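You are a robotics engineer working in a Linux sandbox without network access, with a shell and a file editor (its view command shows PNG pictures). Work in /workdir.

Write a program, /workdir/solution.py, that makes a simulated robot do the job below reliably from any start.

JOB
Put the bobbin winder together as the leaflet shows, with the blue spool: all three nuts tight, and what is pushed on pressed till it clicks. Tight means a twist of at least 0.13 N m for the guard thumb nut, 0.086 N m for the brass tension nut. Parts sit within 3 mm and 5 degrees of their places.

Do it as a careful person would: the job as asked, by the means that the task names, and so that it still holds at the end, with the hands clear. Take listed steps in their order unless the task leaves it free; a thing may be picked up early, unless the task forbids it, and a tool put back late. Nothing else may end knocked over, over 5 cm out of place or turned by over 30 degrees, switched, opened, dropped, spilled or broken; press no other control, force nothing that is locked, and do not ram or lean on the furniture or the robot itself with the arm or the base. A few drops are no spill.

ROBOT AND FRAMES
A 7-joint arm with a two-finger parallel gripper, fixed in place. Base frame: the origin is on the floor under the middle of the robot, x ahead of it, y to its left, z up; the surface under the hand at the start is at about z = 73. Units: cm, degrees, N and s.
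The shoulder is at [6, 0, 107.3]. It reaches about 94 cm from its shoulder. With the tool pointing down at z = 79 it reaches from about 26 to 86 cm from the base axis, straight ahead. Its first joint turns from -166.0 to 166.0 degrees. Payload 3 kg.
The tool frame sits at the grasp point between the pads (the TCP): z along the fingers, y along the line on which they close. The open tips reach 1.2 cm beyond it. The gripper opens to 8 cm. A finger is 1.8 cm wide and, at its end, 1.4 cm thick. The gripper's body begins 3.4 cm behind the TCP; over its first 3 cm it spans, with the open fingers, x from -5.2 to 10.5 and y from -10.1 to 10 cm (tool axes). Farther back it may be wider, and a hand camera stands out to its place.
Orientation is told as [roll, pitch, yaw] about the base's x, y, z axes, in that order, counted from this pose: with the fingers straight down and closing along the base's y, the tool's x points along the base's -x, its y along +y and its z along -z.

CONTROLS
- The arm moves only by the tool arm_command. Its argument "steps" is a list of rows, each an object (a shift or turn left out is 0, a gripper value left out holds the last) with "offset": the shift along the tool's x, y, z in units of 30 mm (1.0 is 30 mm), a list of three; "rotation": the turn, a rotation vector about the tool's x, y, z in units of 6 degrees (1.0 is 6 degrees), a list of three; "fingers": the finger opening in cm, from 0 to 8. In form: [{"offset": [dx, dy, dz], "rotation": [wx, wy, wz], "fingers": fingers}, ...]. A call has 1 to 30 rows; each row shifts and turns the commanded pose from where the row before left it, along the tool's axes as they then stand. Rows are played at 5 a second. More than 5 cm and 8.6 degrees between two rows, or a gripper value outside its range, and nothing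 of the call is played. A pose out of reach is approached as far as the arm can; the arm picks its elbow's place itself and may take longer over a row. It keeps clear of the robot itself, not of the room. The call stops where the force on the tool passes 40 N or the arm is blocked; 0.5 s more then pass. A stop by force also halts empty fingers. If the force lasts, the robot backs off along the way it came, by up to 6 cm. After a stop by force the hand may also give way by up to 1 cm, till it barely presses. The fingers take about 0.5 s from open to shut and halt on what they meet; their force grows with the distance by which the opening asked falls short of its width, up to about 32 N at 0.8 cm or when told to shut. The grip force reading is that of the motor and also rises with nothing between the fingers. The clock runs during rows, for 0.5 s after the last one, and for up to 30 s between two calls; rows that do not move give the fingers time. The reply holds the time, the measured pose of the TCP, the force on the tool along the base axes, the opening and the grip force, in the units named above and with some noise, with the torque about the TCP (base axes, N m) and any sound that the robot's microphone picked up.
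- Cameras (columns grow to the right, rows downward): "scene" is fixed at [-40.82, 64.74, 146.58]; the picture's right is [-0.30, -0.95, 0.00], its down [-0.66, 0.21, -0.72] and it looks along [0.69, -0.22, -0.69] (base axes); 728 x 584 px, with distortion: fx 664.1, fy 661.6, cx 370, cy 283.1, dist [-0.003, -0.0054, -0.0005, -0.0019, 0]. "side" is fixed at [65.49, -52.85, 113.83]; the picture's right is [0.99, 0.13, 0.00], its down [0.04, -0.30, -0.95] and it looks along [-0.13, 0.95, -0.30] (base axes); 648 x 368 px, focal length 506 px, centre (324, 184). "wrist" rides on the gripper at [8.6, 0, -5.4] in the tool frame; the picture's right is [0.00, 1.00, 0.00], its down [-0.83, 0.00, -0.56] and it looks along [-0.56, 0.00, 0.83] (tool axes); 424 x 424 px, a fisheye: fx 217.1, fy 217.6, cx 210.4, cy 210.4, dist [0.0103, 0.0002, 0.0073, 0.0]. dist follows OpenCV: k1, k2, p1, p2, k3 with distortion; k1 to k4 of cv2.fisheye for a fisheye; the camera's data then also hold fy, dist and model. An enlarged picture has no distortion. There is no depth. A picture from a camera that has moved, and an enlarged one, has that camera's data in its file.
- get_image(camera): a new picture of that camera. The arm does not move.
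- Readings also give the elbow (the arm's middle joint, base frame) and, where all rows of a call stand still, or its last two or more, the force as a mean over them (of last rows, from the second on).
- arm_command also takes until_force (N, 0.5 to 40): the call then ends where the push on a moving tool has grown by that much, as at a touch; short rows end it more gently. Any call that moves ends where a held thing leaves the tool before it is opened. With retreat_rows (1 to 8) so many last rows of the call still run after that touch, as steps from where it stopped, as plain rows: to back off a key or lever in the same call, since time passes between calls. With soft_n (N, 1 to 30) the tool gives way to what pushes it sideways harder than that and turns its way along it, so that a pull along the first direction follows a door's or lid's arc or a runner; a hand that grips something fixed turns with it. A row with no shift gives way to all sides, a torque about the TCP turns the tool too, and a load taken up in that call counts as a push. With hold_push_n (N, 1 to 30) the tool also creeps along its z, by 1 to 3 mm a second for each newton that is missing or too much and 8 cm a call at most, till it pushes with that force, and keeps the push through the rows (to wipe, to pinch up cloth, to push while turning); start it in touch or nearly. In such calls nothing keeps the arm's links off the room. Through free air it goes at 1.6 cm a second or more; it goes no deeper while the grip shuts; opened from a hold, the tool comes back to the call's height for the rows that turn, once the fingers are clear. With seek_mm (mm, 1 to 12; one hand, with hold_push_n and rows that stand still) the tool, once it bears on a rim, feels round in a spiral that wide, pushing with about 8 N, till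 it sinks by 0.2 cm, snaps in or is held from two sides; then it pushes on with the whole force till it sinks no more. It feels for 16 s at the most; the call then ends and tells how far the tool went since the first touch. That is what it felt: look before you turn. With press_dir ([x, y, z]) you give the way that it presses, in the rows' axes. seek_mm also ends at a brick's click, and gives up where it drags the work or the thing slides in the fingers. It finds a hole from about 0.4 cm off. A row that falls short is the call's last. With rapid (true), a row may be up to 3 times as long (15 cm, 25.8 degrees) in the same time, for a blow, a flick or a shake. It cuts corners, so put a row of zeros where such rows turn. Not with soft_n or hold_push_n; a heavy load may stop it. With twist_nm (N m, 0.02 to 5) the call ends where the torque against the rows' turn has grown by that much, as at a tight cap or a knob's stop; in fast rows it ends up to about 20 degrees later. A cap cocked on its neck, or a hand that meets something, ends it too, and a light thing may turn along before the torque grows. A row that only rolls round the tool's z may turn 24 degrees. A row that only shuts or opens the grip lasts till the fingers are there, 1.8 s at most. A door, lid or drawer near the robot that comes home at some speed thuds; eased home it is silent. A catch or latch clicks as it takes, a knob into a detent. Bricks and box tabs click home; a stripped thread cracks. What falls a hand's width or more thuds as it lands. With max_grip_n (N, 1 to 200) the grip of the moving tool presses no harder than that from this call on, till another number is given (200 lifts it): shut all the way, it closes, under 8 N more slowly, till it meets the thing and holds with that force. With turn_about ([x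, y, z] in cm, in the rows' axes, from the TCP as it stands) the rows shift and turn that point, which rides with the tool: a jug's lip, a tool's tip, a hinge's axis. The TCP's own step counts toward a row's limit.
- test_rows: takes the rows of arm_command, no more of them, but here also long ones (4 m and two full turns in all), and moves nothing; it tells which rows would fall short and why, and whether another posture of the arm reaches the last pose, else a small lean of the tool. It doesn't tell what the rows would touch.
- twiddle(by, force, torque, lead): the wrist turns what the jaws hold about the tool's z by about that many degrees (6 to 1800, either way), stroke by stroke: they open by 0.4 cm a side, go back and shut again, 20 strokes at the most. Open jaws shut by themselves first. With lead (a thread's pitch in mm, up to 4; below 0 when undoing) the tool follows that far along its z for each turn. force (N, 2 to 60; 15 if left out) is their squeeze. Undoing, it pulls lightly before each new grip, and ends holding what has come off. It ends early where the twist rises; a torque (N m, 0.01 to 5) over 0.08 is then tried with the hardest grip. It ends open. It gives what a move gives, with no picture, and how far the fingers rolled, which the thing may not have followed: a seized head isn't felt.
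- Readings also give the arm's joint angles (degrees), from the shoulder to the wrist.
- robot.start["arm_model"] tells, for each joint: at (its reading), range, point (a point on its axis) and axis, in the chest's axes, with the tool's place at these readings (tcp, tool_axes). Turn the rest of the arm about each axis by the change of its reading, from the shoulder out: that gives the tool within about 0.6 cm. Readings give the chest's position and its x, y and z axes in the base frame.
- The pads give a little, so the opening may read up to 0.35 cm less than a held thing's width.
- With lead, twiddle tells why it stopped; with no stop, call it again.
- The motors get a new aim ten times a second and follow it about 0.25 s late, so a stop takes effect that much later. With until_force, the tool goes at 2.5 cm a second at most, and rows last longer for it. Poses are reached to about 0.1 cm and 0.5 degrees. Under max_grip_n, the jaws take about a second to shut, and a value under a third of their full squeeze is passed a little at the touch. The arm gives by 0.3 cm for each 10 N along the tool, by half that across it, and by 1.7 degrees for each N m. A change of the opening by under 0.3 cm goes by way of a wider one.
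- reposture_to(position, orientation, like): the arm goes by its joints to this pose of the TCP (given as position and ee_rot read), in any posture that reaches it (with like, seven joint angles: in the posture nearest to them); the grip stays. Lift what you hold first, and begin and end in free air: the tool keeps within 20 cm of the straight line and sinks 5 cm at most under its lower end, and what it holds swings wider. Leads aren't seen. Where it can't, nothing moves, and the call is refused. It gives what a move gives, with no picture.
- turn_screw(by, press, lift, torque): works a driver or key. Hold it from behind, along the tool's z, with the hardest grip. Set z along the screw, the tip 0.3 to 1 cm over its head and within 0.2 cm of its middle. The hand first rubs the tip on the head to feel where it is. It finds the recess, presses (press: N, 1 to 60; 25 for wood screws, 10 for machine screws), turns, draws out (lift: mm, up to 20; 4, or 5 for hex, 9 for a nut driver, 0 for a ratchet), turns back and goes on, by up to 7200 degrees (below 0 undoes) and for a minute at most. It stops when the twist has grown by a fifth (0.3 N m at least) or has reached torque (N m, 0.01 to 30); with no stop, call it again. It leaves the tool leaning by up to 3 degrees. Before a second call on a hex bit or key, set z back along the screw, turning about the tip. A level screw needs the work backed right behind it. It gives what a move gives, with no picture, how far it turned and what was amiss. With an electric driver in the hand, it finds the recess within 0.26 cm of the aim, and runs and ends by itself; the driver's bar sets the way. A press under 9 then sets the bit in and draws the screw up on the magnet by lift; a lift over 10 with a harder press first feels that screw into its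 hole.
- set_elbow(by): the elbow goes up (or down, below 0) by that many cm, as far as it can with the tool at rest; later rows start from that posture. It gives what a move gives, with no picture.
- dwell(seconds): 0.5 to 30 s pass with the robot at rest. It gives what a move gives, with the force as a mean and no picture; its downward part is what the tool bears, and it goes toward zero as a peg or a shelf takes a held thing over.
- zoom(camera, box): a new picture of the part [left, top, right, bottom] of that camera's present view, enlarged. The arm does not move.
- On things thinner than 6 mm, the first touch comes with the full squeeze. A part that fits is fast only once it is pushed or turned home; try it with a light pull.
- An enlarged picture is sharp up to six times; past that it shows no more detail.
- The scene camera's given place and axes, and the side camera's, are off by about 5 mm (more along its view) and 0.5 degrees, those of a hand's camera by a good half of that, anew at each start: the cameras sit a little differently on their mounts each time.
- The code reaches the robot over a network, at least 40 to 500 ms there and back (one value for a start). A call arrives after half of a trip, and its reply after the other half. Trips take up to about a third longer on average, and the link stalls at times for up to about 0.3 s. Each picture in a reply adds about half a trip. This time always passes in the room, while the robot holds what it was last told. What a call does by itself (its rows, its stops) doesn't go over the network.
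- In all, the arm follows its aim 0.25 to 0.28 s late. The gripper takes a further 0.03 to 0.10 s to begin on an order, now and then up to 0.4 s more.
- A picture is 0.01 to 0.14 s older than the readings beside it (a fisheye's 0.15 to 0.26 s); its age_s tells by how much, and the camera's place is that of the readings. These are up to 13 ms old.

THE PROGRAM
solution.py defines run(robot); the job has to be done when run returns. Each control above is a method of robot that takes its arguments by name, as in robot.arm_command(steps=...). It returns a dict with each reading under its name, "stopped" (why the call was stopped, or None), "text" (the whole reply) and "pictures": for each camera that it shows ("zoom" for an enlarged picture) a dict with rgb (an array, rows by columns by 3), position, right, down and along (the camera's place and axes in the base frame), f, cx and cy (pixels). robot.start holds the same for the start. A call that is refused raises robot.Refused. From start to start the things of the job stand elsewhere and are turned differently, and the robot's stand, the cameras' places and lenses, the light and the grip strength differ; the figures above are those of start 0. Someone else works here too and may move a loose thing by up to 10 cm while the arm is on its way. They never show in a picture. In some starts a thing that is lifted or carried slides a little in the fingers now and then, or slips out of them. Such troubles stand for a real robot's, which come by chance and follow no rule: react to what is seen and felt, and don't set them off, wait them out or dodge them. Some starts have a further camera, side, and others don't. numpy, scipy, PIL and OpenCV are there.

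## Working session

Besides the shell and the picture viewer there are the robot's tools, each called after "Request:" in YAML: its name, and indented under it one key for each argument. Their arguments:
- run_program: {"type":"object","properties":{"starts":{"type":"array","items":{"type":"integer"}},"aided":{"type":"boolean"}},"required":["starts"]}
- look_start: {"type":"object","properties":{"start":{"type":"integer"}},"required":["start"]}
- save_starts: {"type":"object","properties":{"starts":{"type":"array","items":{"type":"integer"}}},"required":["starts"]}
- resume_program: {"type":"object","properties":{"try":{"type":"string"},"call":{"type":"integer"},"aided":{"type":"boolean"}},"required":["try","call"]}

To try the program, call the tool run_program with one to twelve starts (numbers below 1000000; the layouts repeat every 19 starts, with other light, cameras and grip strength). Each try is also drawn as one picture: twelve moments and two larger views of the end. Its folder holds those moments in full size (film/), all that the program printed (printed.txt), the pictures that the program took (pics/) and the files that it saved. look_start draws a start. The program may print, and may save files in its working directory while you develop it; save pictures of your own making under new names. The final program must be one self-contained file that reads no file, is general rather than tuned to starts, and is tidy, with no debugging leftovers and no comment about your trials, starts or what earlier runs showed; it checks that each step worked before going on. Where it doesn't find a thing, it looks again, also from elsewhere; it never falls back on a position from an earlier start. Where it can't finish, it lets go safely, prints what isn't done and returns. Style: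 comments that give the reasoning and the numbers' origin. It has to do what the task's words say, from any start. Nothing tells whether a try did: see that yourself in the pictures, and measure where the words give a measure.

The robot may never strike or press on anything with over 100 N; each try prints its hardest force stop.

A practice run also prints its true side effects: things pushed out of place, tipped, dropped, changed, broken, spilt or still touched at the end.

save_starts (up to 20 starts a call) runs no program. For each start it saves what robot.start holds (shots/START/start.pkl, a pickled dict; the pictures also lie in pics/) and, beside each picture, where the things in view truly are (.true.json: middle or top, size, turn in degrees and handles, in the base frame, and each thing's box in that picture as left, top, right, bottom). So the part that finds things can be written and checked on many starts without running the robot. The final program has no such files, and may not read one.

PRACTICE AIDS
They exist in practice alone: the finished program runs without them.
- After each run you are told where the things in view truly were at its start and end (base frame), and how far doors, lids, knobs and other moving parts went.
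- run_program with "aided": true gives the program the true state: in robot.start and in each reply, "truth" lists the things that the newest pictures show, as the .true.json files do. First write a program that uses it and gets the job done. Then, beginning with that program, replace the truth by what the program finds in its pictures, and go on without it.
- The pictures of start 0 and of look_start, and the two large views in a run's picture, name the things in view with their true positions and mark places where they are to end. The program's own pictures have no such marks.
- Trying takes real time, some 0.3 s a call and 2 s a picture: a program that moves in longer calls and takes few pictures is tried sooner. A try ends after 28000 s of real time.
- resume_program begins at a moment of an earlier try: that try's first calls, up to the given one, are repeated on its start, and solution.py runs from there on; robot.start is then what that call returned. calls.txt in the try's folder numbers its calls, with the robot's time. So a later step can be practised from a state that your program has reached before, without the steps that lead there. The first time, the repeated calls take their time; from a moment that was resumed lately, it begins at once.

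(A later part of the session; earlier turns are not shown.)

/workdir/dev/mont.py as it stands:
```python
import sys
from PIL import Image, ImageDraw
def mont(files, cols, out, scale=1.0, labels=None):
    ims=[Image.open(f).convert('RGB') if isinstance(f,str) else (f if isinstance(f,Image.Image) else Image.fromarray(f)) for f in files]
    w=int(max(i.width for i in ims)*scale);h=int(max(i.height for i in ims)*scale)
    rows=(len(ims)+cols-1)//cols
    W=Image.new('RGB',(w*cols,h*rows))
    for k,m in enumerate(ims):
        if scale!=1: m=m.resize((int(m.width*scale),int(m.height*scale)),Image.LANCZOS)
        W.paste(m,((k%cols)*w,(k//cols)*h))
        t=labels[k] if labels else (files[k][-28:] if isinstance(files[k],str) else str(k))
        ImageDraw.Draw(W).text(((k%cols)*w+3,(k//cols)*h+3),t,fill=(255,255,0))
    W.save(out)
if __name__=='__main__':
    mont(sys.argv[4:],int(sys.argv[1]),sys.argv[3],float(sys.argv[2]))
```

```bash
cd /workdir && cat src/h_parts.py
```

```text
# ----------------------------------------------------------------------------------------------
# Telling the parts apart.
# ----------------------------------------------------------------------------------------------

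# Tints counted from the table's. A colour has a second, paler entry where the light glares on it.
PALETTE = [('grey', -0.8, 0.1), ('grey', -0.42, 0.12), ('grey', -0.15, 0.05), ('grey', 0.15, -0.05),
           ('red', 0.7, 1.1), ('red', 0.35, 0.7), ('brass', 0.9, -0.65), ('brass', 0.1, -0.42),
           ('teal', -1.25, -0.6), ('teal', -0.85, -0.25), ('green', -0.55, -0.95), ('blue', -1.1, 0.62)]


def colour_shares(tint):
    nearest = np.linalg.norm(tint[:, None] - np.array([entry[1:] for entry in PALETTE]), axis=2).argmin(1)
    shares = collections.Counter()
    for entry, count in zip(PALETTE, np.bincount(nearest, minlength=len(PALETTE))):
        shares[entry[0]] += count / max(len(tint), 1)
    return shares


def grown(mask, pixels):
    return np.uint8(cv2.distanceTransform(1 - mask, cv2.DIST_L2, 3) <= max(pixels, 1.0))


class Evidence:
    """A view, and which of its pixels are still to be accounted for by some part."""

    def __init__(self, view, room, skip=()):
        self.view = view
        view.blockers = room.solids(skip)
        rows, columns = view.rgb.shape[:2]
        ground = view.on_plane(np.stack(np.meshgrid(np.arange(columns), np.arange(rows)), -1), room.level)
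        self.on_table = within(room.table, TABLE_SIZE, ground, -0.5)
        self.open = grown(view.silhouette(finger_shape(view.gap), view.tool), 0.4 * view.scale(view.tool.p)) == 0
        for shape, pose in view.blockers:
            if shape not in BOARDS:
                self.cover(shape, pose)

    def cover(self, shape, pose):
        if self.view.camera.local(pose(shape.middle))[2] > 1.0:
            margin = min(0.3 * self.view.scale(pose(shape.middle)), 8)
            self.open &= grown(self.view.silhouette(shape, pose), margin) == 0

    @property
    def unexplained(self):
        return np.where(self.open & self.on_table, self.view.foreign, np.float32(np.nan))


class Chip:
    """A small, coarse window of a view round a spot, in which many guesses can be tried quickly."""
    SCALE = 7.0     # pixels to the cm

    def __init__(self, item, spot, half):
        self.view, side = item.view, 2 * round(half * self.SCALE)
        self.zoom = self.SCALE / self.view.scale(spot)
        self.corner = self.view.project(spot) - side / 2 / self.zoom
        signed = cv2.GaussianBlur(np.nan_to_num(item.unexplained - 0.5), (0, 0), 0.4 / self.zoom)
        matrix = np.column_stack([np.eye(2) * self.zoom, (0.5 - self.corner) * self.zoom - 0.5])
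        self.signed = cv2.warpAffine(signed, matrix, (side, side))

    def response(self, shape, pose, shifts):
        """For level shifts of a pose, how much less like wood its silhouette is than a ring round it."""
        inner = self.view.silhouette(shape, pose, self.corner, self.signed.shape, self.zoom)
        wider = grown(inner, 0.3 * self.SCALE)
        if not 0 < inner.sum() < wider.sum():
            return np.zeros(shifts.shape[:2], np.float32)
        x, y, width, height = cv2.boundingRect(wider)
        kernel = inner / np.float32(inner.sum()) - (wider - inner) / np.float32((wider - inner).sum())
        middle = pose(shape.middle)
        moved = (self.view.project(middle + shifts) - self.view.project(middle)) * self.zoom
        pad = int(np.abs(moved).max()) + 1
        around = np.pad(self.signed, pad)[y:y + height + 2 * pad, x:x + width + 2 * pad]
        scores = cv2.matchTemplate(around, kernel[y:y + height, x:x + width], cv2.TM_CCORR)
        return cv2.remap(scores, np.float32(moved + pad), None, cv2.INTER_LINEAR)


def slide(chips, shape, pose, slack):
    """The pose within `slack` of the given one whose silhouette does best, with its score."""
    ticks = np.linspace(-slack, slack, 21)
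    shifts = np.stack([*np.meshgrid(ticks, ticks), np.zeros((len(ticks),) * 2)], -1)
    scores = sum(chip.response(shape, pose, shifts) for chip in chips) / len(chips)
    cell = np.unravel_index(scores.argmax(), scores.shape)
    return float(scores[cell]), pose.shifted(shifts[cell])


def likeness(evidence, kind, pose):
    """How well a part at a pose accounts for the pictures, up to 1: by its silhouette against the wood,
    by its edges and by its colour. None if too little of it would be in sight."""
    cover, spill, tints_seen, shades, best_share, sight = [], [], [], [], 0.0, 0.0
    for item in evidence:
        view = item.view
        inner = view.silhouette(kind.shape, pose)
        shown = (inner > 0) & item.open
        if shown.sum() < max(0.3 * inner.sum(), 12):
            continue
        sight = max(sight, shown.sum() / inner.sum())
        width = 2 * round(0.25 * view.scale(pose.p)) + 1
        ring = cv2.dilate(inner, np.ones((width, width))) > inner
        cover.append(view.foreign[shown])
        spill.append(view.foreign[ring & item.open & item.on_table])
        shades.append(view.shade[shown].mean())
        tints_seen.append(view.tint[shown][::max(1, shown.sum() // 200)])
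        best_share = max(best_share, colour_shares(tints_seen[-1])[kind.colour])
    if sight < 0.4:
        return None
    spill = np.concatenate(spill)
    silhouette = np.concatenate(cover).mean() - spill.sum() / max(len(spill), 1)
    shares, shade = colour_shares(np.vstack(tints_seen)), np.mean(shades)
    wrong = 1 - sum(shares[colour] for colour in {'grey', kind.colour})
    flaws = wrong + 0.3 * max(0.0, 1 - best_share / 0.1) + max(0.0, kind.shades[0] - shade, shade - kind.shades[1])
    sharpest = max(item.view.scale(pose.p) for item in evidence)
    edges = agreement([item.view for item in evidence if item.view.scale(pose.p) > sharpest / 2], kind.shape, pose)[0]
    return 0.4 * silhouette + 0.6 * edges - flaws


def resting_tilts(shape):
    """The tilts at which a shape can lie on a table: on a long side of its profile's hull."""
    if len(shape.boxes):
        return [0.0, 180.0]
    profile = [(side * r, z) for _, _, z0, z1, r0, r1 in shape.pieces for z, r in ((z0, r0), (z1, r1)) for side in (-1, 1)]
    hull = cv2.convexHull(np.float32(profile))[:, 0]
    tilts = {0}
    for a, b in zip(hull, np.roll(hull, -1, 0)):
        side = b - a
        if norm(side) > 0.95 and 0.0 < (shape.middle[1:] - a) @ side / (side @ side) < 1.0:
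            tilts.add(abs(round(np.degrees(np.arctan2(side[1], side[0])))))
    return sorted(tilts)


TIPPINGS = np.array([turn(slope * heading(a)) for slope in (0, 3, 5, 7, 10, 14, 19, 25, 32) for a in range(0, 360, 15)])


def settled(room, shape, pose):
    """Tips an upright part the way that brings its middle lowest, as when one side is up on a board's edge."""
    middle = pose(shape.middle)
    rim = pose(shape.points[::len(shape.points) // 80 + 1]) - middle
    points = flat(middle) + rim @ TIPPINGS.transpose(0, 2, 1)
    heights = (room.ground(points) - points[..., 2]).max(1)
    R = TIPPINGS[heights.argmin()] @ pose.R
    return Pose(flat(middle) + Z * heights.min() - R @ shape.middle, R)


def guesses(room, kind, spot, eye):
    """The ways in which a part could rest where the eye sees a spot."""
    shape, poses = kind.shape, []
    around = min(shape.radius, 2.0) * np.array([heading(a) for a in range(0, 360, 45)])
    heights = np.unique(room.ground(spot + around))
    for tilt in resting_tilts(shape):
        if kind.reversible and tilt > 91:
            continue
        turns = 1 if tilt % 180 == 0 and kind.symmetry != 1 else 8 if kind.reversible or kind.symmetry == 1 else 16
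        for yaw in np.arange(turns) * 22.5:
            pose = Pose((0, 0, 0), turn(Z * yaw) @ turn(Y * tilt) @ turn(Z * 90))
            pose = pose.shifted(flat(spot - pose(shape.middle)) - Z * shape.lowest(pose))
            poses += [pose.shifted(Z * z) for z in heights]
            if tilt == 0 and shape.squat:
                tipped = [settled(room, shape, pose.shifted(by)) for by in [0 * X, *around[::2] / 3]]
                poses += [pose for pose in tipped if pose.tilt > 1]
    # A tall part shows beyond its foot.
    nearer = [flat(eye - spot) * (pose(shape.middle)[2] - spot[2]) / (eye[2] - spot[2]) for pose in poses]
    poses += [pose.shifted(by) for pose, by in zip(poses, nearer) if norm(by) > 1.0]
    return poses + [perch for perch in room.perches(kind) if norm(flat(perch.p - spot)) < 2.5]


def oddness(room, kind, pose):
    """What speaks against a pose: a squat part seldom leaves its foot, and none floats or sinks into the ground."""
    if any(norm(perch.p - pose.p) < 0.5 for perch in room.perches(kind)):
        return 0.0
    points = pose(kind.shape.points)
    gap = (points[:, 2] - room.ground(points)).min()
    taken = any(norm(flat(perch.p - pose(kind.shape.middle))) < 1.2 for perch in room.perches())
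    return 0.12 * (kind.shape.squat and pose.tilt > 45) + 0.4 * np.clip(abs(gap) - 0.25, 0, 0.6) + 0.25 * taken


def spins(kind, pose):
    """The turns about its own axis that a part's outline can't tell apart, but its edges can."""
    return [pose.turned(pose.axis * by) for by in ((0,), (0, 180), (0, 45, 90, 135))[kind.symmetry]]


def recognise(evidence, room, kinds, spot, slack=2.0):
    """For the kinds of part that could be at a spot: {kind: (likeness, pose)}."""
    evidence = [item for item in evidence if item.view.inside(item.view.project(spot), 3)]
    if not evidence:
        return {}
    views, chips = [item.view for item in evidence], [Chip(item, spot, 10.0) for item in evidence]
    eye = np.mean([view.camera.p for view in views], 0)
    slid = [(*slide(chips, kind.shape, pose, slack), kind) for kind in kinds for pose in guesses(room, kind, spot, eye)]
    least = max(0.15, max(score for score, _, _ in slid) - 0.3)
    results, tried = {}, collections.defaultdict(list)

    def offer(kind, pose):
        pose = fit(views, kind.shape, pose, LEANING if 2 < pose.tilt < 45 else SETTLING, 0.3)
        mark = (likeness(evidence, kind, pose) or 0.0) - oddness(room, kind, pose)
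        if mark > results.get(kind, (0.0,))[0]:
            results[kind] = mark, pose

    for _, pose, kind in sorted(((score - oddness(room, kind, pose), pose, kind) for score, pose, kind in slid
                                 if score > least), key=lambda guess: -guess[0]):
        shape = kind.shape
        if len(tried[kind]) == 3 or any(norm(pose.p - other.p) < 0.35 + 0.2 * shape.size
                                        and angle_between(pose.axis, other.axis) < (4 if pose.tilt < 45 else 25)
                                        for other in tried[kind]):
            continue
        tried[kind].append(pose)
        if kind.symmetry == 1 or 45 < pose.tilt < 135:      # a long outline needs a finer yaw than the guesses have
            pose = max((slide(chips, shape, pose.turned(Z * yaw, pose(shape.middle)), 0.8)
                        for yaw in np.arange(-12, 13, 3)), key=lambda slid: slid[0])[1]
        for way in spins(kind, pose):
            offer(kind, way)
    for kind in sorted(results, key=lambda kind: -results[kind][0])[:2]:
        if results[kind][0] < 0.65:     # it may have been caught by the edge of its shadow
            pose = results[kind][1]
            for by in (X, -X, Y, -Y):
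                offer(kind, pose.shifted(by * min(0.6, 0.2 * kind.shape.size)))
    return results


SETTLING, LEANING = (1.0, 1.0, 0.03, 1.0, 1.0, 20.0), (1.0, 1.0, 0.1, 10.0, 10.0, 20.0)


def seeds(evidence, room, middle, half):
    """Where the pictures show something that no known thing accounts for: (spot, extent) of each patch."""
    plan = Plan([item.view for item in evidence], middle, half)
    layer = plan.draw([item.unexplained for item in evidence], room.level + 1.0, 0.0)
    # Fill the parts' bores, then wipe out the thin shadows along the boards' edges.
    layer = cv2.morphologyEx(layer, cv2.MORPH_CLOSE, np.ones((3, 3)))
    layer = cv2.morphologyEx(layer, cv2.MORPH_OPEN, cv2.getStructuringElement(cv2.MORPH_CROSS, (3, 3)))
    layer = cv2.GaussianBlur(layer, (0, 0), 1.0)
    count, labels = cv2.connectedComponents(np.uint8(layer > 0.3))
    depth = cv2.GaussianBlur(cv2.distanceTransform(np.uint8(labels > 0), cv2.DIST_L2, 5), (0, 0), 1.0)
    patches = []
    for label in range(1, count):
        inside = labels == label
        points, weights = plan.points[inside], depth[inside]
        if layer[inside].sum() * CELL ** 2 > 0.45:      # half of what the spring, the smallest part, covers
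            spot = points[weights > 0.9 * weights.max()]
            spot = spot[np.linalg.norm(spot - spot.mean(0), axis=1).argmin()]
            patches.append((spot + Z * (room.level + 1.0), np.linalg.norm(points - spot, axis=1).max()))
    return patches


LIKELY = 0.35
```

```bash
cd /workdir && cat src/i_plans.py dev/hooks.py dev/plantest.py dev/rooms.py dev/build.sh /tmp/run6.py /tmp/f.sh
```

```text
# ----------------------------------------------------------------------------------------------
# Choosing how to take a part and where to put it. Lower costs are better.
# ----------------------------------------------------------------------------------------------

# `yaw` is about the way the fingers close and `lean` counts from the part's axis. Where room or reach is
# lacking, the guard is taken off its middle (`shift`), and any part with the pads' edge (`short`) or askew.
Grip = collections.namedtuple('Grip', 'yaw lean shift short skew')
LEANS = (0, 15, 25, 35, 45, 53, 62, 70, 80, 90)
HAND_ROOM = 0.3                     # the least that the hand keeps from anything
RELEASE = 0.8                       # how much wider than a part the fingers open to let it go


def bare_grip(thing, grip):
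    """The tool's pose for a grip, without regard to what is in the way, and the part's width between the pads."""
    kind, pose, wish = thing.kind, thing.pose, heading(grip.yaw)
    if kind.symmetry == 1:
        line = pose.R[:, 1]
    elif pose.tilt > 12:            # the hand is 20 cm wide, so only a level line leaves it room
        line = unit(cross(Z, pose.axis))
    else:
        line = unit(wish - (wish @ pose.axis) * pose.axis)
    line = turn(Z * grip.skew) @ line * np.sign(line @ wish)
    up = Z if grip.skew else pose.axis
    down = unit((up @ line) * line - up)
    R = np.column_stack([cross(line, down), line, down]) @ turn(-Y * grip.lean)
    pivot, width, skew = pose((grip.shift, 0, kind.pivot)), kind.width, np.radians(abs(grip.skew))
    if kind.symmetry == 1:
        width = (width + 1.4 * np.sin(skew)) / np.cos(skew)
    elif skew:
        across = (pose(thing.shape.corners) - pivot) @ line
        pivot, width = pivot + line * (across.max() + across.min()) / 2, np.ptp(across)
    return Pose(pivot - (kind.tips + TIP - kind.pivot) * R[:, 2] - grip.short * unit(flat(R[:, 2])), R), width


def pad_cover(thing, grip, tool):
    """The length of the part that the pads cover; their edge may miss a round part's middle by a little."""
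    low, high = thing.kind.band
    line = tool.local(thing.pose([(grip.shift, 0, z) for z in np.linspace(low, high, 40)]))
    beyond = min(0.1 * thing.kind.width, 0.3) * (grip.short > 0)
    covered = (np.abs(line[:, 0]) < 0.85 + beyond) & (line[:, 2] > TIP - PAD) & (line[:, 2] < TIP + beyond)
    return (high - low) * covered.mean()


def take(room, thing, grip):
    """(cost, tool's pose, opening) of a grip raised till the fingertips are free, or None if it has no room."""
    options, (lowest, width) = [], bare_grip(thing, grip)
    for opening, cost in ((min(width + 1.6, 8.0), 0.0), (min(width + 0.9, 8.0), 0.5)):
        tool, fingers = lowest, np.vstack([finger_skin(round(gap, 1)) for gap in (opening, min(width + 0.5, 8.0))])
        for _ in range(6):
            lacking = 0.15 - room.clearance(tool(fingers), enough=0.15)
            if lacking < 0.03:
                break
            tool, cost = tool.shifted(Z * lacking), cost + lacking
        if lacking >= 0.03 or pad_cover(thing, grip, tool) < min(0.35, np.ptp(thing.kind.band) / 2):
            continue
        hand = room.clearance(tool(HAND), enough=1.5)
        if hand >= HAND_ROOM and within_reach(tool):
            beside = room.clearance(tool(fingers) + 0.6 * Z, [thing], 0.7)
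            options.append((cost + (1.5 - hand) + 4 * (0.7 - beside), tool, opening))
    return min(options, key=lambda option: option[0], default=None)


def posture_cost(tool):
    """Grows with the tool's tilt, towards the ends of joint 7's range and at the end of the arm's reach."""
    stretch, twist = posture(tool)
    twist = abs(twist - np.mean(TWIST_RANGE)) / (np.ptp(TWIST_RANGE) / 2)
    return angle_between(tool.axis, -Z) / 15 + twist ** 2 + 20 * max(0.0, twist - 1) + max(0.0, stretch - 70.8)


def cheapest_first(candidates, weigh):
    """Takes (cost so far, item) pairs and yields what `weigh` makes of the items, as (further cost, ...),
    cheapest first. An item is only weighed when it might be the next."""
    waiting = []
    for cost, item in [*sorted(candidates, key=lambda candidate: candidate[0]), (np.inf, None)]:
        waiting.sort(key=lambda entry: entry[0])
        while waiting and waiting[0][0] <= cost:
            yield waiting.pop(0)[1]
        weighed = item is not None and weigh(item)
        if weighed:
            waiting.append((cost + weighed[0], (item, *weighed[1:])))


def grips(room, thing, most_lean, rough=False):
    """Yields (grip, tool's pose, opening) for the grips that have room; rough ones only serve to carry."""
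    pose, shifts, skews = thing.pose, [0], [0]
    if thing.kind.symmetry == 1:
        yaws, shifts, skews = pose.yaw + np.array([-90, 90]), (0, -2.5, 2.5, -5, 5), (0, -15, 15, -28, 28)
    elif pose.tilt > 12:
        yaws, skews = bearing(pose.axis) + np.array([-90, 90]), (0, -20, 20, -40, 40, -60, 60, 90)
    else:
        yaws = np.arange(0, 360, 15)
    leans = {side * lean for lean in LEANS for side in (-1, 1) if lean <= most_lean}
    choices = itertools.product(yaws, leans, shifts, *(((0, 0.5), skews) if rough else ([0], [0])))
    tools = {grip: bare_grip(thing, grip)[0] for grip in itertools.starmap(Grip, choices)}
    return cheapest_first([(posture_cost(tool) + abs(grip.lean) / 30 + abs(grip.shift) / 3 + 4 * grip.short
                            + abs(grip.skew) / 8, grip) for grip, tool in tools.items()
                           if angle_between(tool.axis, -Z) < 56 and within_reach(tool, -0.3)],
                          lambda grip: take(room, thing, grip))


def gripped(thing, grip, tool):
    """The part's pose in the tool's frame once the pads have centred and squared it."""
    hold = tool.inverse() * thing.pose
    pivot = hold((grip.shift, 0, thing.kind.pivot))
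    hold = hold.turned(turn_vector(swing(hold.axis, hold.axis * (1, 0, 1))), pivot)
    if thing.kind.symmetry == 1:
        hold = hold.turned(turn_vector(swing(hold.R[:, 1], Y * np.sign(hold.R[1, 1]))), pivot)
    return hold.shifted(-Y * pivot[1])


class Place:
    """Where a part is to be put. Its pose may be turned about the vertical by any of `yaws`, a dict of their
    costs. `depth` is how far it slides onto a pin or into a hole on the way down, or 0 on open ground."""

    def __init__(self, pose, yaws, depth=0.0):
        self.pose, self.yaws, self.depth = pose, yaws, depth

    def turned(self, thing, yaw):
        return self.pose.turned((self.pose.axis if self.depth else Z) * yaw, self.pose(thing.shape.middle))


ANY_YAW = dict.fromkeys(range(0, 360, 15), 0.0)
CAMERA = np.array([8.6, 0.0, -5.4])


def placings(room, thing, hold, place):
    """Yields (yaw, tool's pose) for the turns of a place at which the part and the hand have room."""
    def weigh(yaw):
        tool, pose = tools[yaw], place.turned(thing, yaw)
        hand = room.clearance(tool(HAND), [thing], 1.5)
        # On open ground it does no harm if the fingertips touch a little before the part.
        fingers = tool(finger_skin(thing.kind.width + RELEASE)) + Z * (0.0 if place.depth else 0.3)
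        if hand < HAND_ROOM or room.clearance(fingers, [thing], 0.1) < 0.0:
            return None
        cost = (1.5 - hand) + 4 * (0.6 - room.clearance(fingers + 0.6 * Z, [thing], 0.6))
        if not place.depth:
            return (cost, tool) if room.vacant(pose(thing.shape.points), thing) else None
        eye, mouth = tool(CAMERA) + Z * (place.depth + 2.0), pose((0, 0, place.depth + 0.1))[None]
        return cost + 1.5 * any(shape.hides(at.local(mouth), at.local(eye), 0.3).any() for shape, at in room.solids([thing])
                                if shape.distance(at.local(mouth)) > 0.5), tool

    tools = {yaw: place.turned(thing, yaw) * hold.inverse() for yaw in place.yaws}
    return cheapest_first([(place.yaws[yaw] + posture_cost(tool), yaw) for yaw, tool in tools.items()
                           if within_reach(tool) and within_reach(tool.shifted(Z * (place.depth + 4)))], weigh)


def seat(room, step):
    """A step's place. One on another part goes by where that part was seen to be."""
    pose = step.seat
    if step.on:
        base = room.base(step)
        pose = base.pose * Pose(Z * (step.seat.p[2] - base.pose.p[2]))
    yaws = dict.fromkeys(range(0, 360, 360 // step.kind.symmetry), 0.0) if step.kind.symmetry else ANY_YAW
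    return Place(room.body * pose, yaws, step.depth)


def open_spots(room, thing, count=10):
    """Level spots well within reach with room all round, the nearest first and none close to another."""
    spots = room.table([(x, y, 0) for x in np.arange(-54, 55, 2) for y in np.arange(-20, 21, 2)])
    around = np.vstack([circle(0, 0, 0, r, 0.8)[0] for r in np.linspace(0.5, min(thing.shape.size + 1.5, 4.0), 4)])
    chosen = []
    for spot in sorted(spots, key=lambda spot: norm(flat(spot - thing.middle)) + abs(radius(spot) - 57)):
        spot = flat(spot) + Z * room.ground(spot)
        if 42 < radius(spot) < 70 and all(norm(spot - other) > 4.5 for other in chosen) and room.vacant(spot + around, thing):
            chosen.append(spot)
            if len(chosen) == count:
                break
    return chosen


def upright_rests(room, thing, step):
    """Places where a part can stand while the hand takes a better grip."""
    if thing.shape in SPIGOTS:
        holes = [perch for perch in room.perches(thing.kind)
                 if all(norm(other.pose.p - perch.p) > 2.0 for other in room.loose if other is not thing and not other.lost)]
        return [Place(pose, ANY_YAW, step.depth) for pose in [seat(room, step).pose, *holes] if radius(pose.p) < 77]
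    # Set down at the twist that it will have on the body, a guard can be taken with any grip that serves there.
    twist = room.body.yaw - azimuth(room.body.p)
    yaws = {yaw: abs(wrap(yaw)) / 40 for yaw in ANY_YAW} if thing.kind.symmetry else ANY_YAW
    return [Place(standing(spot, azimuth(spot) + twist), yaws) for spot in open_spots(room, thing)]


def nearer_rests(room, thing):
    """Places for a part just as it lies. With its top towards the robot, the hand can best lean over it."""
    places = []
    for spot in open_spots(room, thing):
        pose = thing.pose.turned(Z * (azimuth(spot) + 180 - bearing(thing.pose.axis)))
        pose = pose.shifted(flat(spot - pose(thing.shape.middle)) + Z * (spot[2] - thing.shape.lowest(pose)))
        places.append(Place(pose, {yaw: abs(wrap(yaw)) / 20 * (pose.tilt > 45) for yaw in ANY_YAW}))
    return places


# The part's pose (one that is alike at both ends may be seen the other way up), how it is taken, where it
# goes (None for its seat) and the tool's pose there.
Move = collections.namedtuple('Move', 'pose grip tool place there rough')


def moves(room, thing, step, regripped):
    """Yields the ways to get a part nearer to its seat, the best first: straight there; else to stand
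    somewhere for a better grip; else just to somewhere with more room and reach."""
    poses = [thing.pose]
    if thing.kind.reversible:
        poses.append(thing.pose.turned(180 * thing.pose.R[:, 0], thing.middle))
        poses = sorted((pose for pose in poses if pose.tilt < 110), key=lambda pose: pose.axis @ heading(azimuth(pose.p)))
    # The tilt of a small, squat part in the fingers is hard to see, so it should be known from the start.
    upright = poses[0].tilt < (4 if thing.shape.squat and not thing.kind.symmetry else 12)
    # The felt must be held at a slant, for the rod to pass the hand.
    stages = [(45 if regripped or thing.shape is FELT else 15, False, lambda: [seat(room, step)])] * upright
    stages += [(62, False, lambda: upright_rests(room, thing, step)), (90, True, lambda: nearer_rests(room, thing))]
    for (number, (most_lean, rough, places)), pose in itertools.product(enumerate(stages), poses):
        thing.pose = pose
        places, hopeless = places(), set()
        for grip, tool, _ in grips(room, thing, most_lean, rough):
            hold = tool.inverse() * pose if rough else gripped(thing, grip, tool)
            # What a lean allows at a place doesn't depend on the side from which a round part was taken.
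            for place in places:
                if rough or thing.kind.symmetry or (grip.lean, place) not in hopeless:
                    placing = next(placings(room, thing, hold, place), None)
                    if placing:
                        yield Move(pose, grip, tool, None if upright and number == 0 else place, placing[1], rough)
                        break
                    hopeless.add((grip.lean, place))


# ---- development hooks (not in the final program) ----
import pickle, time, os, sys
from PIL import Image
np.set_printoptions(precision=2, suppress=True, linewidth=200)
_T0 = time.time()
def log(*a):
    with open('log.txt', 'a') as f: f.write(' '.join(str(round(x, 2)) if isinstance(x, float) else str(x) for x in a) + '\n')
_N = [0]
def _wrap_arm():
    call0, look0, init0 = Arm.command, Arm.look, Arm.__init__
    def init(self, robot):
        init0(self, robot)
        pickle.dump({k: v for k, v in robot.start.items() if k != 'pictures'} | {'pictures': {'wrist': robot.start['pictures'].get('wrist')}}, open('start.pkl', 'wb'))
    def call(self, rows, **a):
        stopped = call0(self, rows, **a); r = self.reading; a = dict(steps=rows, **a); control = 'mv'
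        _N[0] += 1
        known = ('t', 'position', 'ee_rot', 'ft_force', 'wrist_torque', 'finger_gap', 'grip_force', 'joint angles', 'elbow', 'chest', 'joints allow')
        extra = [l for l in r['text'].split('\n') if not l.startswith(tuple(k + (':' if k not in ('chest', 'joints allow') else '') for k in known))]
        b = {k: (len(v) if k == 'steps' else (round(v, 2) if isinstance(v, float) else v)) for k, v in a.items()}
        f = [s['fingers'] for s in a.get('steps', []) if 'fingers' in s]
        log('   #%d t=%.0f' % (_N[0], r['t']), control.replace('arm_command', 'mv'), b, ('f=%.2f' % f[0]) if f else '', r['position'], r['ee_rot'], 'F', r['ft_force'], 'gap', r['finger_gap'], r['grip_force'], extra or '')
        return stopped
    def look(self, point, half):
        box = self.lens.box((self.tool * self.lens.mount).local(point), half)
        r = self.robot.zoom(camera='wrist', box=box); p = r['pictures']['zoom']
        _N[0] += 1
        v = View(p, self.lens, self.gap); v.n = _N[0]
        os.makedirs('v', exist_ok=True)
        pickle.dump(dict(p, rgb=cv2.imencode('.png', p['rgb'])[1], gap=self.gap, point=np.array(point), half=half, truth=r.get('truth'), tag=TAG[0], wood=self.lens.wood,
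                         error=(self.lens.error.p, self.lens.error.R), given=(self.lens.given.p, self.lens.given.R)), open('v/%04d.pkl' % _N[0], 'wb'))
        log('   #%d look' % _N[0], TAG[0], np.array(point), half)
        return v
    reaches0 = Arm.reaches
    def reaches(self, poses):
        _N[0] += 1; r = reaches0(self, poses); log('   #%d test' % _N[0], r, poses[-1].p); return r
    Arm.command, Arm.look, Arm.__init__, Arm.reaches = call, look, init, reaches
TAG = ['']
_wrap_arm()

def desc(p): return '%s tilt %.1f yaw %.1f' % (np.round(p.p, 2), p.tilt, p.yaw)
def save_room(room, name='room'):
    P = lambda p: None if p is None else (p.p, p.R)
    pickle.dump(dict(n=_N[0], level=room.level, table=P(room.table), leaflet=P(room.leaflet), body=P(room.body), boards=[P(b) for b in room.boards],
                     loose=[(t.kind.name, P(t.pose), t.lost) for t in room.loose], mounted=[(t.kind.name, P(t.pose)) for t in room.mounted]), open(name + '.pkl', 'wb'))
exec(open('/workdir/dev/rooms.py').read())
import time
for s in map(int,sys.argv[1:]):
    room=load_room('rooms',str(s));out=[];t0=time.time()
    for step in STEPS:
        th=next((t for t in room.loose if t.kind is step.kind and not t.lost),None);txt=''
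        for n in range(4):
            if th is None: break
            plan=next(moves(room,th,step,n>0),None)
            if plan is None: txt+=' NOPLAN r%.0f tilt%.0f'%(radius(th.middle),th.pose.tilt);break
            _,g,tool,place,there,rough=plan;_,_,op=take(room,th,g)
            if abs(g.lean)>15 and not(th.shape is FELT and abs(g.lean)==35) or place or not(easy_twist(tool) and easy_twist(there)) or g.shift or g.skew or op<th.kind.width+1.2:
                txt+=' [r%.0f t%.0f L%d%s%s%s%s]'%(radius(th.middle),th.pose.tilt,g.lean,' sh%.1f'%g.shift if g.shift else '',(' sk%d'%g.skew if g.skew else '')+(' short' if g.short else ''),' narrow' if op<th.kind.width+1.2 else '',(' ->rest t%.0f'%place.pose.tilt if place else '')+('' if easy_twist(tool) and easy_twist(there) else ' TW %d %d'%(posture(tool)[1],posture(there)[1])))
            if place is None: break
            th.pose=place.pose if place.pose.tilt>60 else standing(place.pose.p*(1,1,0)+Z*(place.pose.p[2] if place.pose.tilt<1 else room.ground(place.pose.p)),(there*gripped(th,g,tool)).yaw)
        if txt: out.append(step.kind.name+txt)
        if th: room.loose.remove(th)
        m=Thing(step.kind,step.seat);room.mounted.append(m)
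    print(s,'%.0fs'%(time.time()-t0),'seats r<=%.0f'%max(radius(room.body(st.seat.p)) for st in STEPS),'; '.join(out),flush=True)
exec(open('/workdir/dev/data.py').read())
def load_room(d,name='room'):
    r=pickle.load(open(f'/workdir/runs/{d}/{name}.pkl','rb'));room=Room();P=lambda p:None if p is None else Pose(*p)
    room.level=r['level'];room.table,room.leaflet,room.body=P(r['table']),P(r['leaflet']),P(r['body']);room.boards=[P(b) for b in r['boards']]
    room.loose=[Thing(KINDS[k],P(p)) for k,p,l in r['loose']]
    for t,(k,p,l) in zip(room.loose,r['loose']): t.lost=l
    room.mounted=[Thing(KINDS[k],P(p)) for k,p in r['mounted']];room.n=r['n']
    return room
def check_room(room,s):
    T=truth(s);out=[]
    for th in room.loose:
        if th.lost: out.append('LOST '+th.kind.name);continue
        c=[t for t in T if t['kind']==th.kind.name]
        if c:
            t=min(c,key=lambda t:norm(t['centre']-th.middle));e=norm(flat(t['centre']-th.middle));dz=th.middle[2]-room.level+73-t['centre'][2]
            dt=min(abs(th.pose.tilt-t['tilt']),abs(180-th.pose.tilt-t['tilt']) if th.kind.reversible else 999)
            if e>(.4 if t['tilt']<60 or th.kind.reversible else .8) or abs(dz)>.25 or dt>6: out.append('%s ERR %.1f dz %.1f tilt %d/%d'%(th.kind.name,e,dz,th.pose.tilt,t['tilt']))
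    return '; '.join(out)
#!/bin/bash
# usage: build.sh [extra files...]
cd /workdir; cat src/*.py "$@" > solution.py; python3 -m py_compile solution.py && wc -l solution.py
def run(robot):
    s=Scout(robot);TAG[0]='survey';t=time.process_time()
    s.survey();save_room(s.room)
    for th in s.room.loose: log('THING',th.kind.name,'LOST' if th.lost else desc(th.pose))
    log('CPU',time.process_time()-t)
grep -v ' look ' $1/log.txt | sed -e "s/the force on the tool changed by as much as was asked; the commanded pose now lies on the row's line, as far along as the tool got/FORCE/" -e "s/{'steps': /{/" | cut -c1-330 | awk -v pat="$2" '/^   #/ && $0 !~ pat {next} {print}'
```

```bash
cd /workdir && cat dev/data.py dev/lib.py | head -70; ls runs | tail -30; ls runs/rooms; ls start0/pics; wc -l dev/old/*
```

```text
import json,glob,pickle,os
exec(open('/workdir/dev/lib.py').read())
def survey_dir(s): return f'{13 if s<10 else 14:03d}_start{s}'
def truth(s):
    out={}
    for f in sorted(glob.glob(f'/workdir/shots/{s}/pics/*.true.json')):
        d=json.load(open(f))
        for t in (d if isinstance(d,list) else d.get('things',d)):
            key=(t['name'],tuple(np.round(t.get('middle',t.get('top',[0,0,0])),0)))
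            out[key]=t
    return list(out.values())
def ortho(views,z,x0,x1,y0,y1,k=8):
    xs,ys=np.meshgrid(np.arange(x0,x1,1/k),np.arange(y1,y0,-1/k))
    P=np.stack([xs,ys,np.full_like(xs,z)],-1)
    best=np.zeros(xs.shape);img=np.zeros(xs.shape+(3,),np.uint8)
    for v in views:
        uv=v.project(P).astype(np.float32);q=v.camera.local(P)
        w=v.inside(uv)*(q[...,2]>1)/(1+np.linalg.norm(uv-np.array(v.rgb.shape[1::-1])/2,axis=-1)/100)
        im=cv2.remap(v.rgb,uv,None,cv2.INTER_LINEAR)
        m=w>best;img[m]=im[m];best[m]=w[m]
    return img
NAMES={'drive wheel':'drive wheel','motor pulley':'motor pulley','wheel guard':'wheel guard','guard thumb nut':'thumb nut','thread guide post':'guide post','speed knob':'speed knob','empty bobbin':'bobbin','tension disc':'tension disc','tension spring':'spring','brass tension nut':'brass nut','spool pin':'spool pin','felt pad':'felt pad','tall blue spool':'blue spool','spool cap':'spool cap','bobbin winder body':'body'}
def truth(s):
    out={}
    for f in sorted(glob.glob(f'/workdir/shots/{s%19}/pics/*.true.json')):
        for t in json.load(open(f))['things']: out[(t['name'],tuple(t['centre']))]=dict(t,kind=NAMES.get(t['name'],t['name']))
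    return list(out.values())
import glob,pickle,sys,os
for _f in sorted(glob.glob('/workdir/src/*.py')): exec(compile(open(_f).read(),_f,'exec'))
sys.path.insert(0,'/workdir/dev')
from mont import mont
def tool_of(r): return Pose(r['position'],Rotation.from_euler('xyz',r['ee_rot'],degrees=True).as_matrix()@TOOL_DOWN)
def old_views(run,start):
    st=pickle.load(open(f'/workdir/shots/{start}/start.pkl','rb'))
    lens=Lens(st['pictures']['wrist'],tool_of(st))
    S=pickle.load(open(f'/workdir/runs/{run}/shots.pkl','rb'))
    return {s['name']:View(s,lens,8.0) for s in S if s['name']!='fish'},lens,S[0].get('truth')
def draw(view,items,k=2,crop=None):
    im=cv2.resize(view.rgb,None,fx=k,fy=k,interpolation=cv2.INTER_CUBIC)
    for shape,pose in items:
        _,uv,n=view.outline(shape,pose)
        for u in uv: cv2.circle(im,(int(round(((u[0]+.5)*k-.5)*4)),int(round(((u[1]+.5)*k-.5)*4))),3,(0,255,0),-1,cv2.LINE_AA,2)
    if crop is not None:
        c=(view.project(crop[0])*k).astype(int);h=int(crop[1]*view.scale(crop[0])*k)
        im=cv2.copyMakeBorder(im,h,h,h,h,cv2.BORDER_CONSTANT);c=np.clip(c,0,im.shape[0]-2*h-1)
        im=cv2.resize(im[c[1]:c[1]+2*h,c[0]:c[0]+2*h],(crop[2],crop[2]),interpolation=cv2.INTER_AREA)
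    return im
np.set_printoptions(precision=3,suppress=True,linewidth=160)
def load_view(f,lens=None):
    d=pickle.load(open(f,'rb'));d['rgb']=cv2.imdecode(d['rgb'],1)
    if lens is None:
        lens=Lens.__new__(Lens);lens.given=Pose(*d['given']);lens.error=Pose(*d['error']);lens.wood=d.get('wood',np.zeros(2,np.float32))
    v=View(d,lens,d['gap']);v.d=d;v.tag=d['tag'];v.n=int(os.path.basename(f)[:4]);return v
def load_run(run):
    fs=sorted(glob.glob(f'/workdir/runs/{run}/v/*.pkl'));lens=load_view(fs[-1]).lens
    return [load_view(f,lens) for f in fs],lens
011_start50
012_start12
012_start31
012_start69
013_start0
013_start1
013_start2
013_start3
013_start4
013_start5
013_start6
013_start7
013_start8
013_start9
014_start10
014_start11
014_start12
014_start13
014_start14
014_start15
014_start16
014_start17
014_start18
015_start38
015_start39
015_start40
015_start46
016_start0
016_start12
rooms
0.pkl
1.pkl
10.pkl
11.pkl
12.pkl
13.pkl
14.pkl
15.pkl
16.pkl
17.pkl
18.pkl
2.pkl
3.pkl
4.pkl
5.pkl
6.pkl
7.pkl
8.pkl
9.pkl
000_scene.json
000_scene.png
000_side.json
000_side.png
000_wrist.json
000_wrist.png
   88 dev/old/exp1.py
  112 dev/old/exp2.py
  137 dev/old/exp3.py
  148 dev/old/exp4.py
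    1 dev/old/f.sh
   11 dev/old/run1.py
   12 dev/old/run2.py
   14 dev/old/run3.py
   12 dev/old/run4.py
    9 dev/old/run5.py
   10 dev/old/t.py
  554 total
```

View /workdir/start0/pics/000_scene.png

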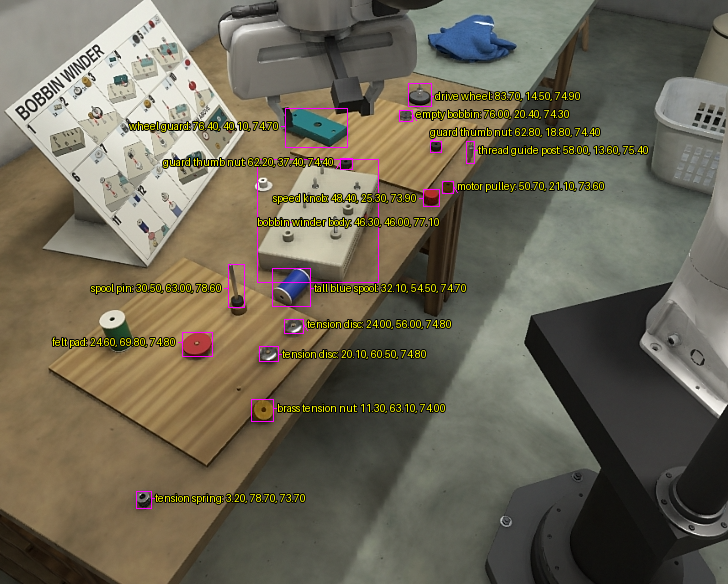

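```bash
cd /workdir && cut -c1-260 dev/old/exp4.py
```

```text
NAMES={'drive wheel':'drive wheel','motor pulley':'motor pulley','wheel guard':'wheel guard','guard thumb nut':'thumb nut','thread guide post':'guide post','speed knob':'speed knob','empty bobbin':'bobbin','tension disc':'tension disc','tension spring':'spring
def truth_room(T):
    room=Room()
    for t in T:
        if t['name'] in NAMES:
            k=KINDS[NAMES[t['name']]]
            room.things.append(Thing(k,standing([*t['centre'][:2],t['foot_top_z'][0]],t['yaw'])))
        elif 'body' in t['name']: room.body=standing([*t['centre'][:2],77.2],t['yaw'])
    return room
def travel(arm,goal,z=94,rest=3,fingers=None):
    a=arm.tool;up=a.shifted(Z*max(0,z-a.p[2]));over=goal.shifted(Z*max(0,z-goal.p[2]))
    P=straight(a,up)+[up]+arc(up,over)+[over]+straight(over,goal)
    while P:
        arm.follow(P[:26],fingers=fingers,rest=0 if len(P)>26 else rest);P=P[26:]
def see(arm,room,p,half,held=None):
    v=arm.look(p,half);v.blockers=room.solids();return v
def tr(arm,name):
    r=arm.robot.get_image(camera='scene');_N[0]+=1
    return [(t['centre'],t['yaw'],t['tilt'],t['foot_top_z']) for t in r['truth'] if NAMES.get(t['name'])==name]
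def desc(p): return '%s tilt %.1f yaw %.1f'%(np.round(p.p,3),p.tilt,p.yaw)
def cal(arm,room):
    vs=[];c=room.body.p;az=azimuth(c)
    for dy,lean,dist,off in [(0,0,27,15),(0,25,30,0),(0,-25,27,10),(-90,0,25,0),(90,0,25,0),(180,0,25,0)]:
        travel(arm,arm.viewpoint(c,az+dy,lean,dist,off),z=88,rest=5)
        for x in (-5,5): vs.append(arm.look(room.body([x,0,1]),6.5))
    p=calibrate(vs,BODY,room.body,[.6,.5,.5,.4,.3,.3,.2]);room.body=calibrate(vs,BODY_TOP,p,[.2,.1,.1,.05,.05])
    log('body',desc(room.body),agreement(vs,BODY_TOP,room.body),arm.lens.error.p,turn_vector(arm.lens.error.R))
def pick(arm,room,th,lean=0,yaw=None):
    k=th.kind;TAG[0]=k.name
    def g():
        y=azimuth(th.pose.p)+(yaw or 0)
        if k.symmetry: y=wrap(th.pose.yaw,y+30,180)
        return hand_pose(th.pose(Z*k.grip),y,lean)
    travel(arm,g().shifted(Z*11),rest=4,fingers=8);vs=[see(arm,room,th.middle,k.shape.size+.7)]
    P=[th.pose]+([th.pose*Pose((0,0,0),turn(Z*a)) for a in ((180,) if k.symmetry==1 else range(15,180,15))] if k.symmetry else [])
    th.pose=max((fit(vs,k.shape,p,RESTING,.3) for p in P),key=lambda p:agreement(vs,k.shape,p)[0])
    arm.line(g().shifted(Z*4.5),rest=4);vs.append(see(arm,room,th.middle,k.shape.size+.5))
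    p=fit(vs,k.shape,th.pose,FREE,.15);log('free',desc(p));th.pose=fit(vs,k.shape,th.pose,UPRIGHT,.15);log('upright',desc(th.pose),agreement(vs,k.shape,th.pose))
    G=g();arm.line(G.shifted(Z*2),fingers=min(8,k.width+1.6),rest=1);arm.line(G,step=1,rest=1,until_force=6);log('err',arm.tool.p-G.p)
    arm.follow([],rest=2,fingers=0);log('err',arm.tool.p-G.p)
    hold=arm.tool.inverse()*th.pose
    arm.line(arm.tool.shifted(Z*5),step=1.5,rest=3)
    return inhand(arm,room,th,hold)
def inhand(arm,room,th,hold):
    k=th.kind;th.pose=arm.tool*hold
    v=see(arm,room,th.middle,k.shape.size+.4)
    p=fit([v],k.shape,th.pose,FREE,.15);log('prior',hold.p,hold.axis,'free',(arm.tool.inverse()*p).p,(arm.tool.inverse()*p).axis,agreement([v],k.shape,p))
    p=fit([v],k.shape,th.pose,(.3,.3,.01,3,3,3),.15);h=arm.tool.inverse()*p;log('   zfix',h.p,h.axis,agreement([v],k.shape,p))
    th.pose=p;return h
def place(arm,room,th,hold,step,yaw=None):
    k=th.kind
    def goal(up):
        seat=room.body*step.seat
        if step.on: 
            b=[t for t in room.things if t.kind.name==step.on][0];seat=Pose(b.pose(Z*(seat.p[2]-b.pose.p[2])),seat.R)
        if k.symmetry==1: return seat.shifted(Z*up)*hold.inverse()
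        want=azimuth(seat.p)+30 if yaw is None else wrap(room.body.yaw+yaw,azimuth(seat.p)+45,180)
        t=seat*hold.inverse();t=t.turned(Z*(want-bearing(t.R[:,1])+90),seat.p)
        return t.shifted(Z*up)
    hover=step.depth+1.0+.8*min(k.shape.radius,2.5)
    travel(arm,goal(hover),rest=4);th.pose=arm.tool*hold
    top=room.body(step.seat.p+Z*step.depth);v=see(arm,room,top-Z*.5,2.5 if not k.symmetry==1 else 7)
    if step.on:
        b=[t for t in room.things if t.kind.name==step.on][0];p=fit([v],b.shape,b.pose,(.3,.3,1e-4,1e-3,1e-3,1e-3),.15);log('base moved',p.p-b.pose.p,agreement([v],b.shape,p));b.pose=p
    else:
        v.blockers=[s for s in v.blockers if s[0] is not BODY]
        p=fit([v],BODY_TOP,room.body,(.3,.3,1e-4,1e-3,1e-3,1e-3),.15);log('body moved',p.p-room.body.p,agreement([v],BODY_TOP,p));room.body=p
    hold=inhand(arm,room,th,hold)
    for up in (1.0,.3):
        G=goal(step.depth+up);arm.line(G,step=1,rest=2);log('err',arm.tool.p-G.p,turn_vector(arm.tool.R@G.R.T))
    def h(): return room.body.local((arm.tool*hold).p)-step.seat.p
    arm.line(goal(-.3),step=.1 if step.depth<2 else .2,until_force=3,soft_n=2);log('after 3N',h(),arm.reading['wrist_torque'])
    if step.clicks:
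        for f in ((4,7,10,13,16,20) if k.name!='drive wheel' else (5,)):
            arm.follow([],rest=8,hold_push_n=f);log('after',f,h(),arm.reading['wrist_torque'])
            if 'heard' in arm.reading['text']: break
        if k.name=='drive wheel':
            for f in range(5):
                arm.call('arm_command',steps=[{'offset':[0,0,-.04]},{},{},{}]);log('pull',h(),arm.reading.get('mean force'))
            arm.follow([],rest=8,hold_push_n=5);log('again',h())
    if step.torque:
        arm.follow([],rest=8,hold_push_n=4)
        screw(arm,room,th,step,goal,h)
    arm.follow([],rest=2,fingers=k.width+.8)
    arm.line(arm.tool.shifted(Z*(3+step.depth)),step=1.5,rest=3)
    th.pose=room.body*step.seat;th.fitted=True
    v=see(arm,room,th.middle,k.shape.size+1);p=fit([v],k.shape,th.pose,(.02,.02,1,1e-3,1e-3,1e-3),.3);log('placed',room.body.local(p.p)-step.seat.p,agreement([v],k.shape,p),tr(arm,k.name),'seat',th.pose.p)
    th.pose=p
def save(arm,room,i): pickle.dump((_N[0],(room.body.p,room.body.R),(arm.lens.error.p,arm.lens.error.R),(arm.lens.given.p,arm.lens.given.R),[(t.kind.name,t.pose.p,t.pose.R,t.fitted) for t in room.things]),open('state%d.pkl'%i,'wb'))

def screw(arm,room,th,step,goal,h):
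    k=th.kind;seat=room.body*step.seat;az=azimuth(seat.p);z=arm.tool.p[2]-.1
    def at(tw,z): return hand_pose([*seat.p[:2],z],az+tw)
    for n in range(12):
        arm.follow([],rest=1,fingers=k.width+.7)
        tw=twist_and_tilt(arm.tool)[0];c=int((190-tw)/23)+1
        rows=[{'rotation':[0,0,-(190-tw)/c/6]}]*c
        arm.call('arm_command',steps=rows)
        arm.line(at(190,z),rest=1);log('centre',h(),arm.tool.p-at(190,z).p)
        arm.follow([],rest=1,fingers=0)
        rows=[{'rotation':[0,0,3.99]}]*12
        arm.call('arm_command',steps=rows,twist_nm=.05);log('stroke',n,h(),arm.reading['wrist_torque'],twist_and_tilt(arm.tool)[0])
        if arm.reading['stopped']: break
        z=max(z-.08,seat.p[2]+k.grip)
    def yaw():
        return [t[1] for t in tr(arm,k.name) if t[0][2]>78]
    def regrip(tw0,dz=0):
        arm.follow([],rest=1,fingers=k.width+.7)
        tw=twist_and_tilt(arm.tool)[0];c=int(abs(tw0-tw)/23)+1
        arm.call('arm_command',steps=[{'rotation':[0,0,-(tw0-tw)/c/6]}]*c)
        arm.line(at(tw0,seat.p[2]+k.grip+dz),rest=1);arm.follow([],rest=3,fingers=0)
    def creep(n,d):
        out=[]
        for i in range(n):
            r=[arm.call('arm_command',steps=[{'rotation':[0,0,d/6]}])['wrist_torque'][2]]+[arm.call('arm_command',steps=[{}])['wrist_torque'][2] for _ in range(2)]
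            out.append('%d:%s/%s'%(twist_and_tilt(arm.tool)[0],yaw()[0] if i%2 else '',','.join('%d'%round(100*x) for x in r)))
        log('C',arm.reading['grip_force'],arm.gap,' '.join(out))
    log('C start',yaw())
    regrip(120);creep(8,-5);log('C undone',yaw())
    regrip(120);creep(24,4)
    regrip(120,-.15);creep(8,5)
    for T in (.13,.16,.2,.25):
        regrip(120);r=arm.call('arm_command',steps=[{'rotation':[0,0,1/6]}]*30,twist_nm=T);log('C twist',T,120-twist_and_tilt(arm.tool)[0],r['stopped'] is not None,r['wrist_torque'],yaw())
STRIP=[0]

def servo(arm,c):
    az=azimuth(c)
    for dy,dp in ((20,(0,0,0)),(110,(6,-8,0)),(-40,(-10,5,0))):
        G=hand_pose(c+dp+Z*14,az+dy);travel(arm,G,rest=4);ref=arm.tool;e=[]
        def mv(d,rest=1,n=1,**k):
            arm.call('arm_command',steps=[{'offset':(G.R.T@np.array(d,float)/3/n).tolist()}]*n+[{}]*rest,**k)
        cum=np.zeros(3)
        def seq(name,moves,**k):
            nonlocal cum
            out=[]
            for d in moves:
                mv(d,**k);cum=cum+d;out.append(arm.tool.p-ref.p-cum)
            log('S',name,' '.join('(%d %d %d)'%tuple(np.round(o*100)) for o in out))
        seq('still',[(0,0,0)]*2)
        seq('down1',[(0,0,-1)]*2)
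        seq('down.2',[(0,0,-.2)]*7)
        seq('x.05+down',[(.05,0,-.2)]*3+[(-.05,0,-.2)]*3)
        seq('y.05+down',[(0,.05,-.2)]*3+[(0,-.05,-.2)]*3)
        seq('x.04',[(.04,0,0)]*4+[(-.04,0,0)]*4)
        seq('until',[(0,0,-.3)]*4,until_force=5,n=3,rest=0)
        seq('soft',[(0,0,-.3)]*4,until_force=5,soft_n=2,n=3,rest=0)
        seq('updown',[(0,0,.5),(0,0,-.5)]*2)
```

```bash
cd /workdir && ls; ls *.png dev/*.png /tmp/*.png 2>/dev/null | head -80; ls runs | head -40 | tr '\n' ' '
```

```text
__pycache__
dev
pics
runs
shots
solution.py
src
start0
/tmp/a.png
/tmp/b.png
/tmp/c.png
/tmp/l.png
/tmp/o.png
002_start0 003_start0 004_start12 005_start0 006_start0 006_start12 006_start16 006_start2 007_start0 007_start16 007_start2 008_start12 008_start31 009_start12 010_start12 010_start3 010_start31 010_start50 011_start12 011_start3 011_start31 011_start50 012_start12 012_start31 012_start69 013_start0 013_start1 013_start2 013_start3 013_start4 013_start5 013_start6 013_start7 013_start8 013_start9 014_start10 014_start11 014_start12 014_start13 014_start14 
```

```bash
cd /workdir && ls pics runs/002_start0 runs/002_start0/pics runs/003_start0 runs/003_start0/pics | head -120
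```

```text
pics:

runs/002_start0:
body_scene.png
body_side.png
body_wrist.png
calls.txt
film
film.png
leaf.png
leaf1.png
leaf2.png
leaf3.png
leaf4.png
leaf_scene.png
pics
printed.txt
solution.py

runs/002_start0/pics:
000_scene.json
000_scene.png
000_side.json
000_side.png
000_wrist.json
000_wrist.png
001_zoom.json
001_zoom.png
002_zoom.json
002_zoom.png
003_zoom.json
003_zoom.png
004_zoom.json
004_zoom.png
005_zoom.json
005_zoom.png
006_zoom.json
006_zoom.png
007_zoom.json
007_zoom.png
008_zoom.json
008_zoom.png
010_zoom.json
010_zoom.png

runs/003_start0:
calls.txt
film
film.png
pics
printed.txt
solution.py

runs/003_start0/pics:
000_scene.json
000_scene.png
000_side.json
000_side.png
000_wrist.json
000_wrist.png
011_wrist.json
011_wrist.png
012_zoom.json
012_zoom.png
013_zoom.json
013_zoom.png
014_zoom.json
014_zoom.png
022_zoom.json
022_zoom.png
```

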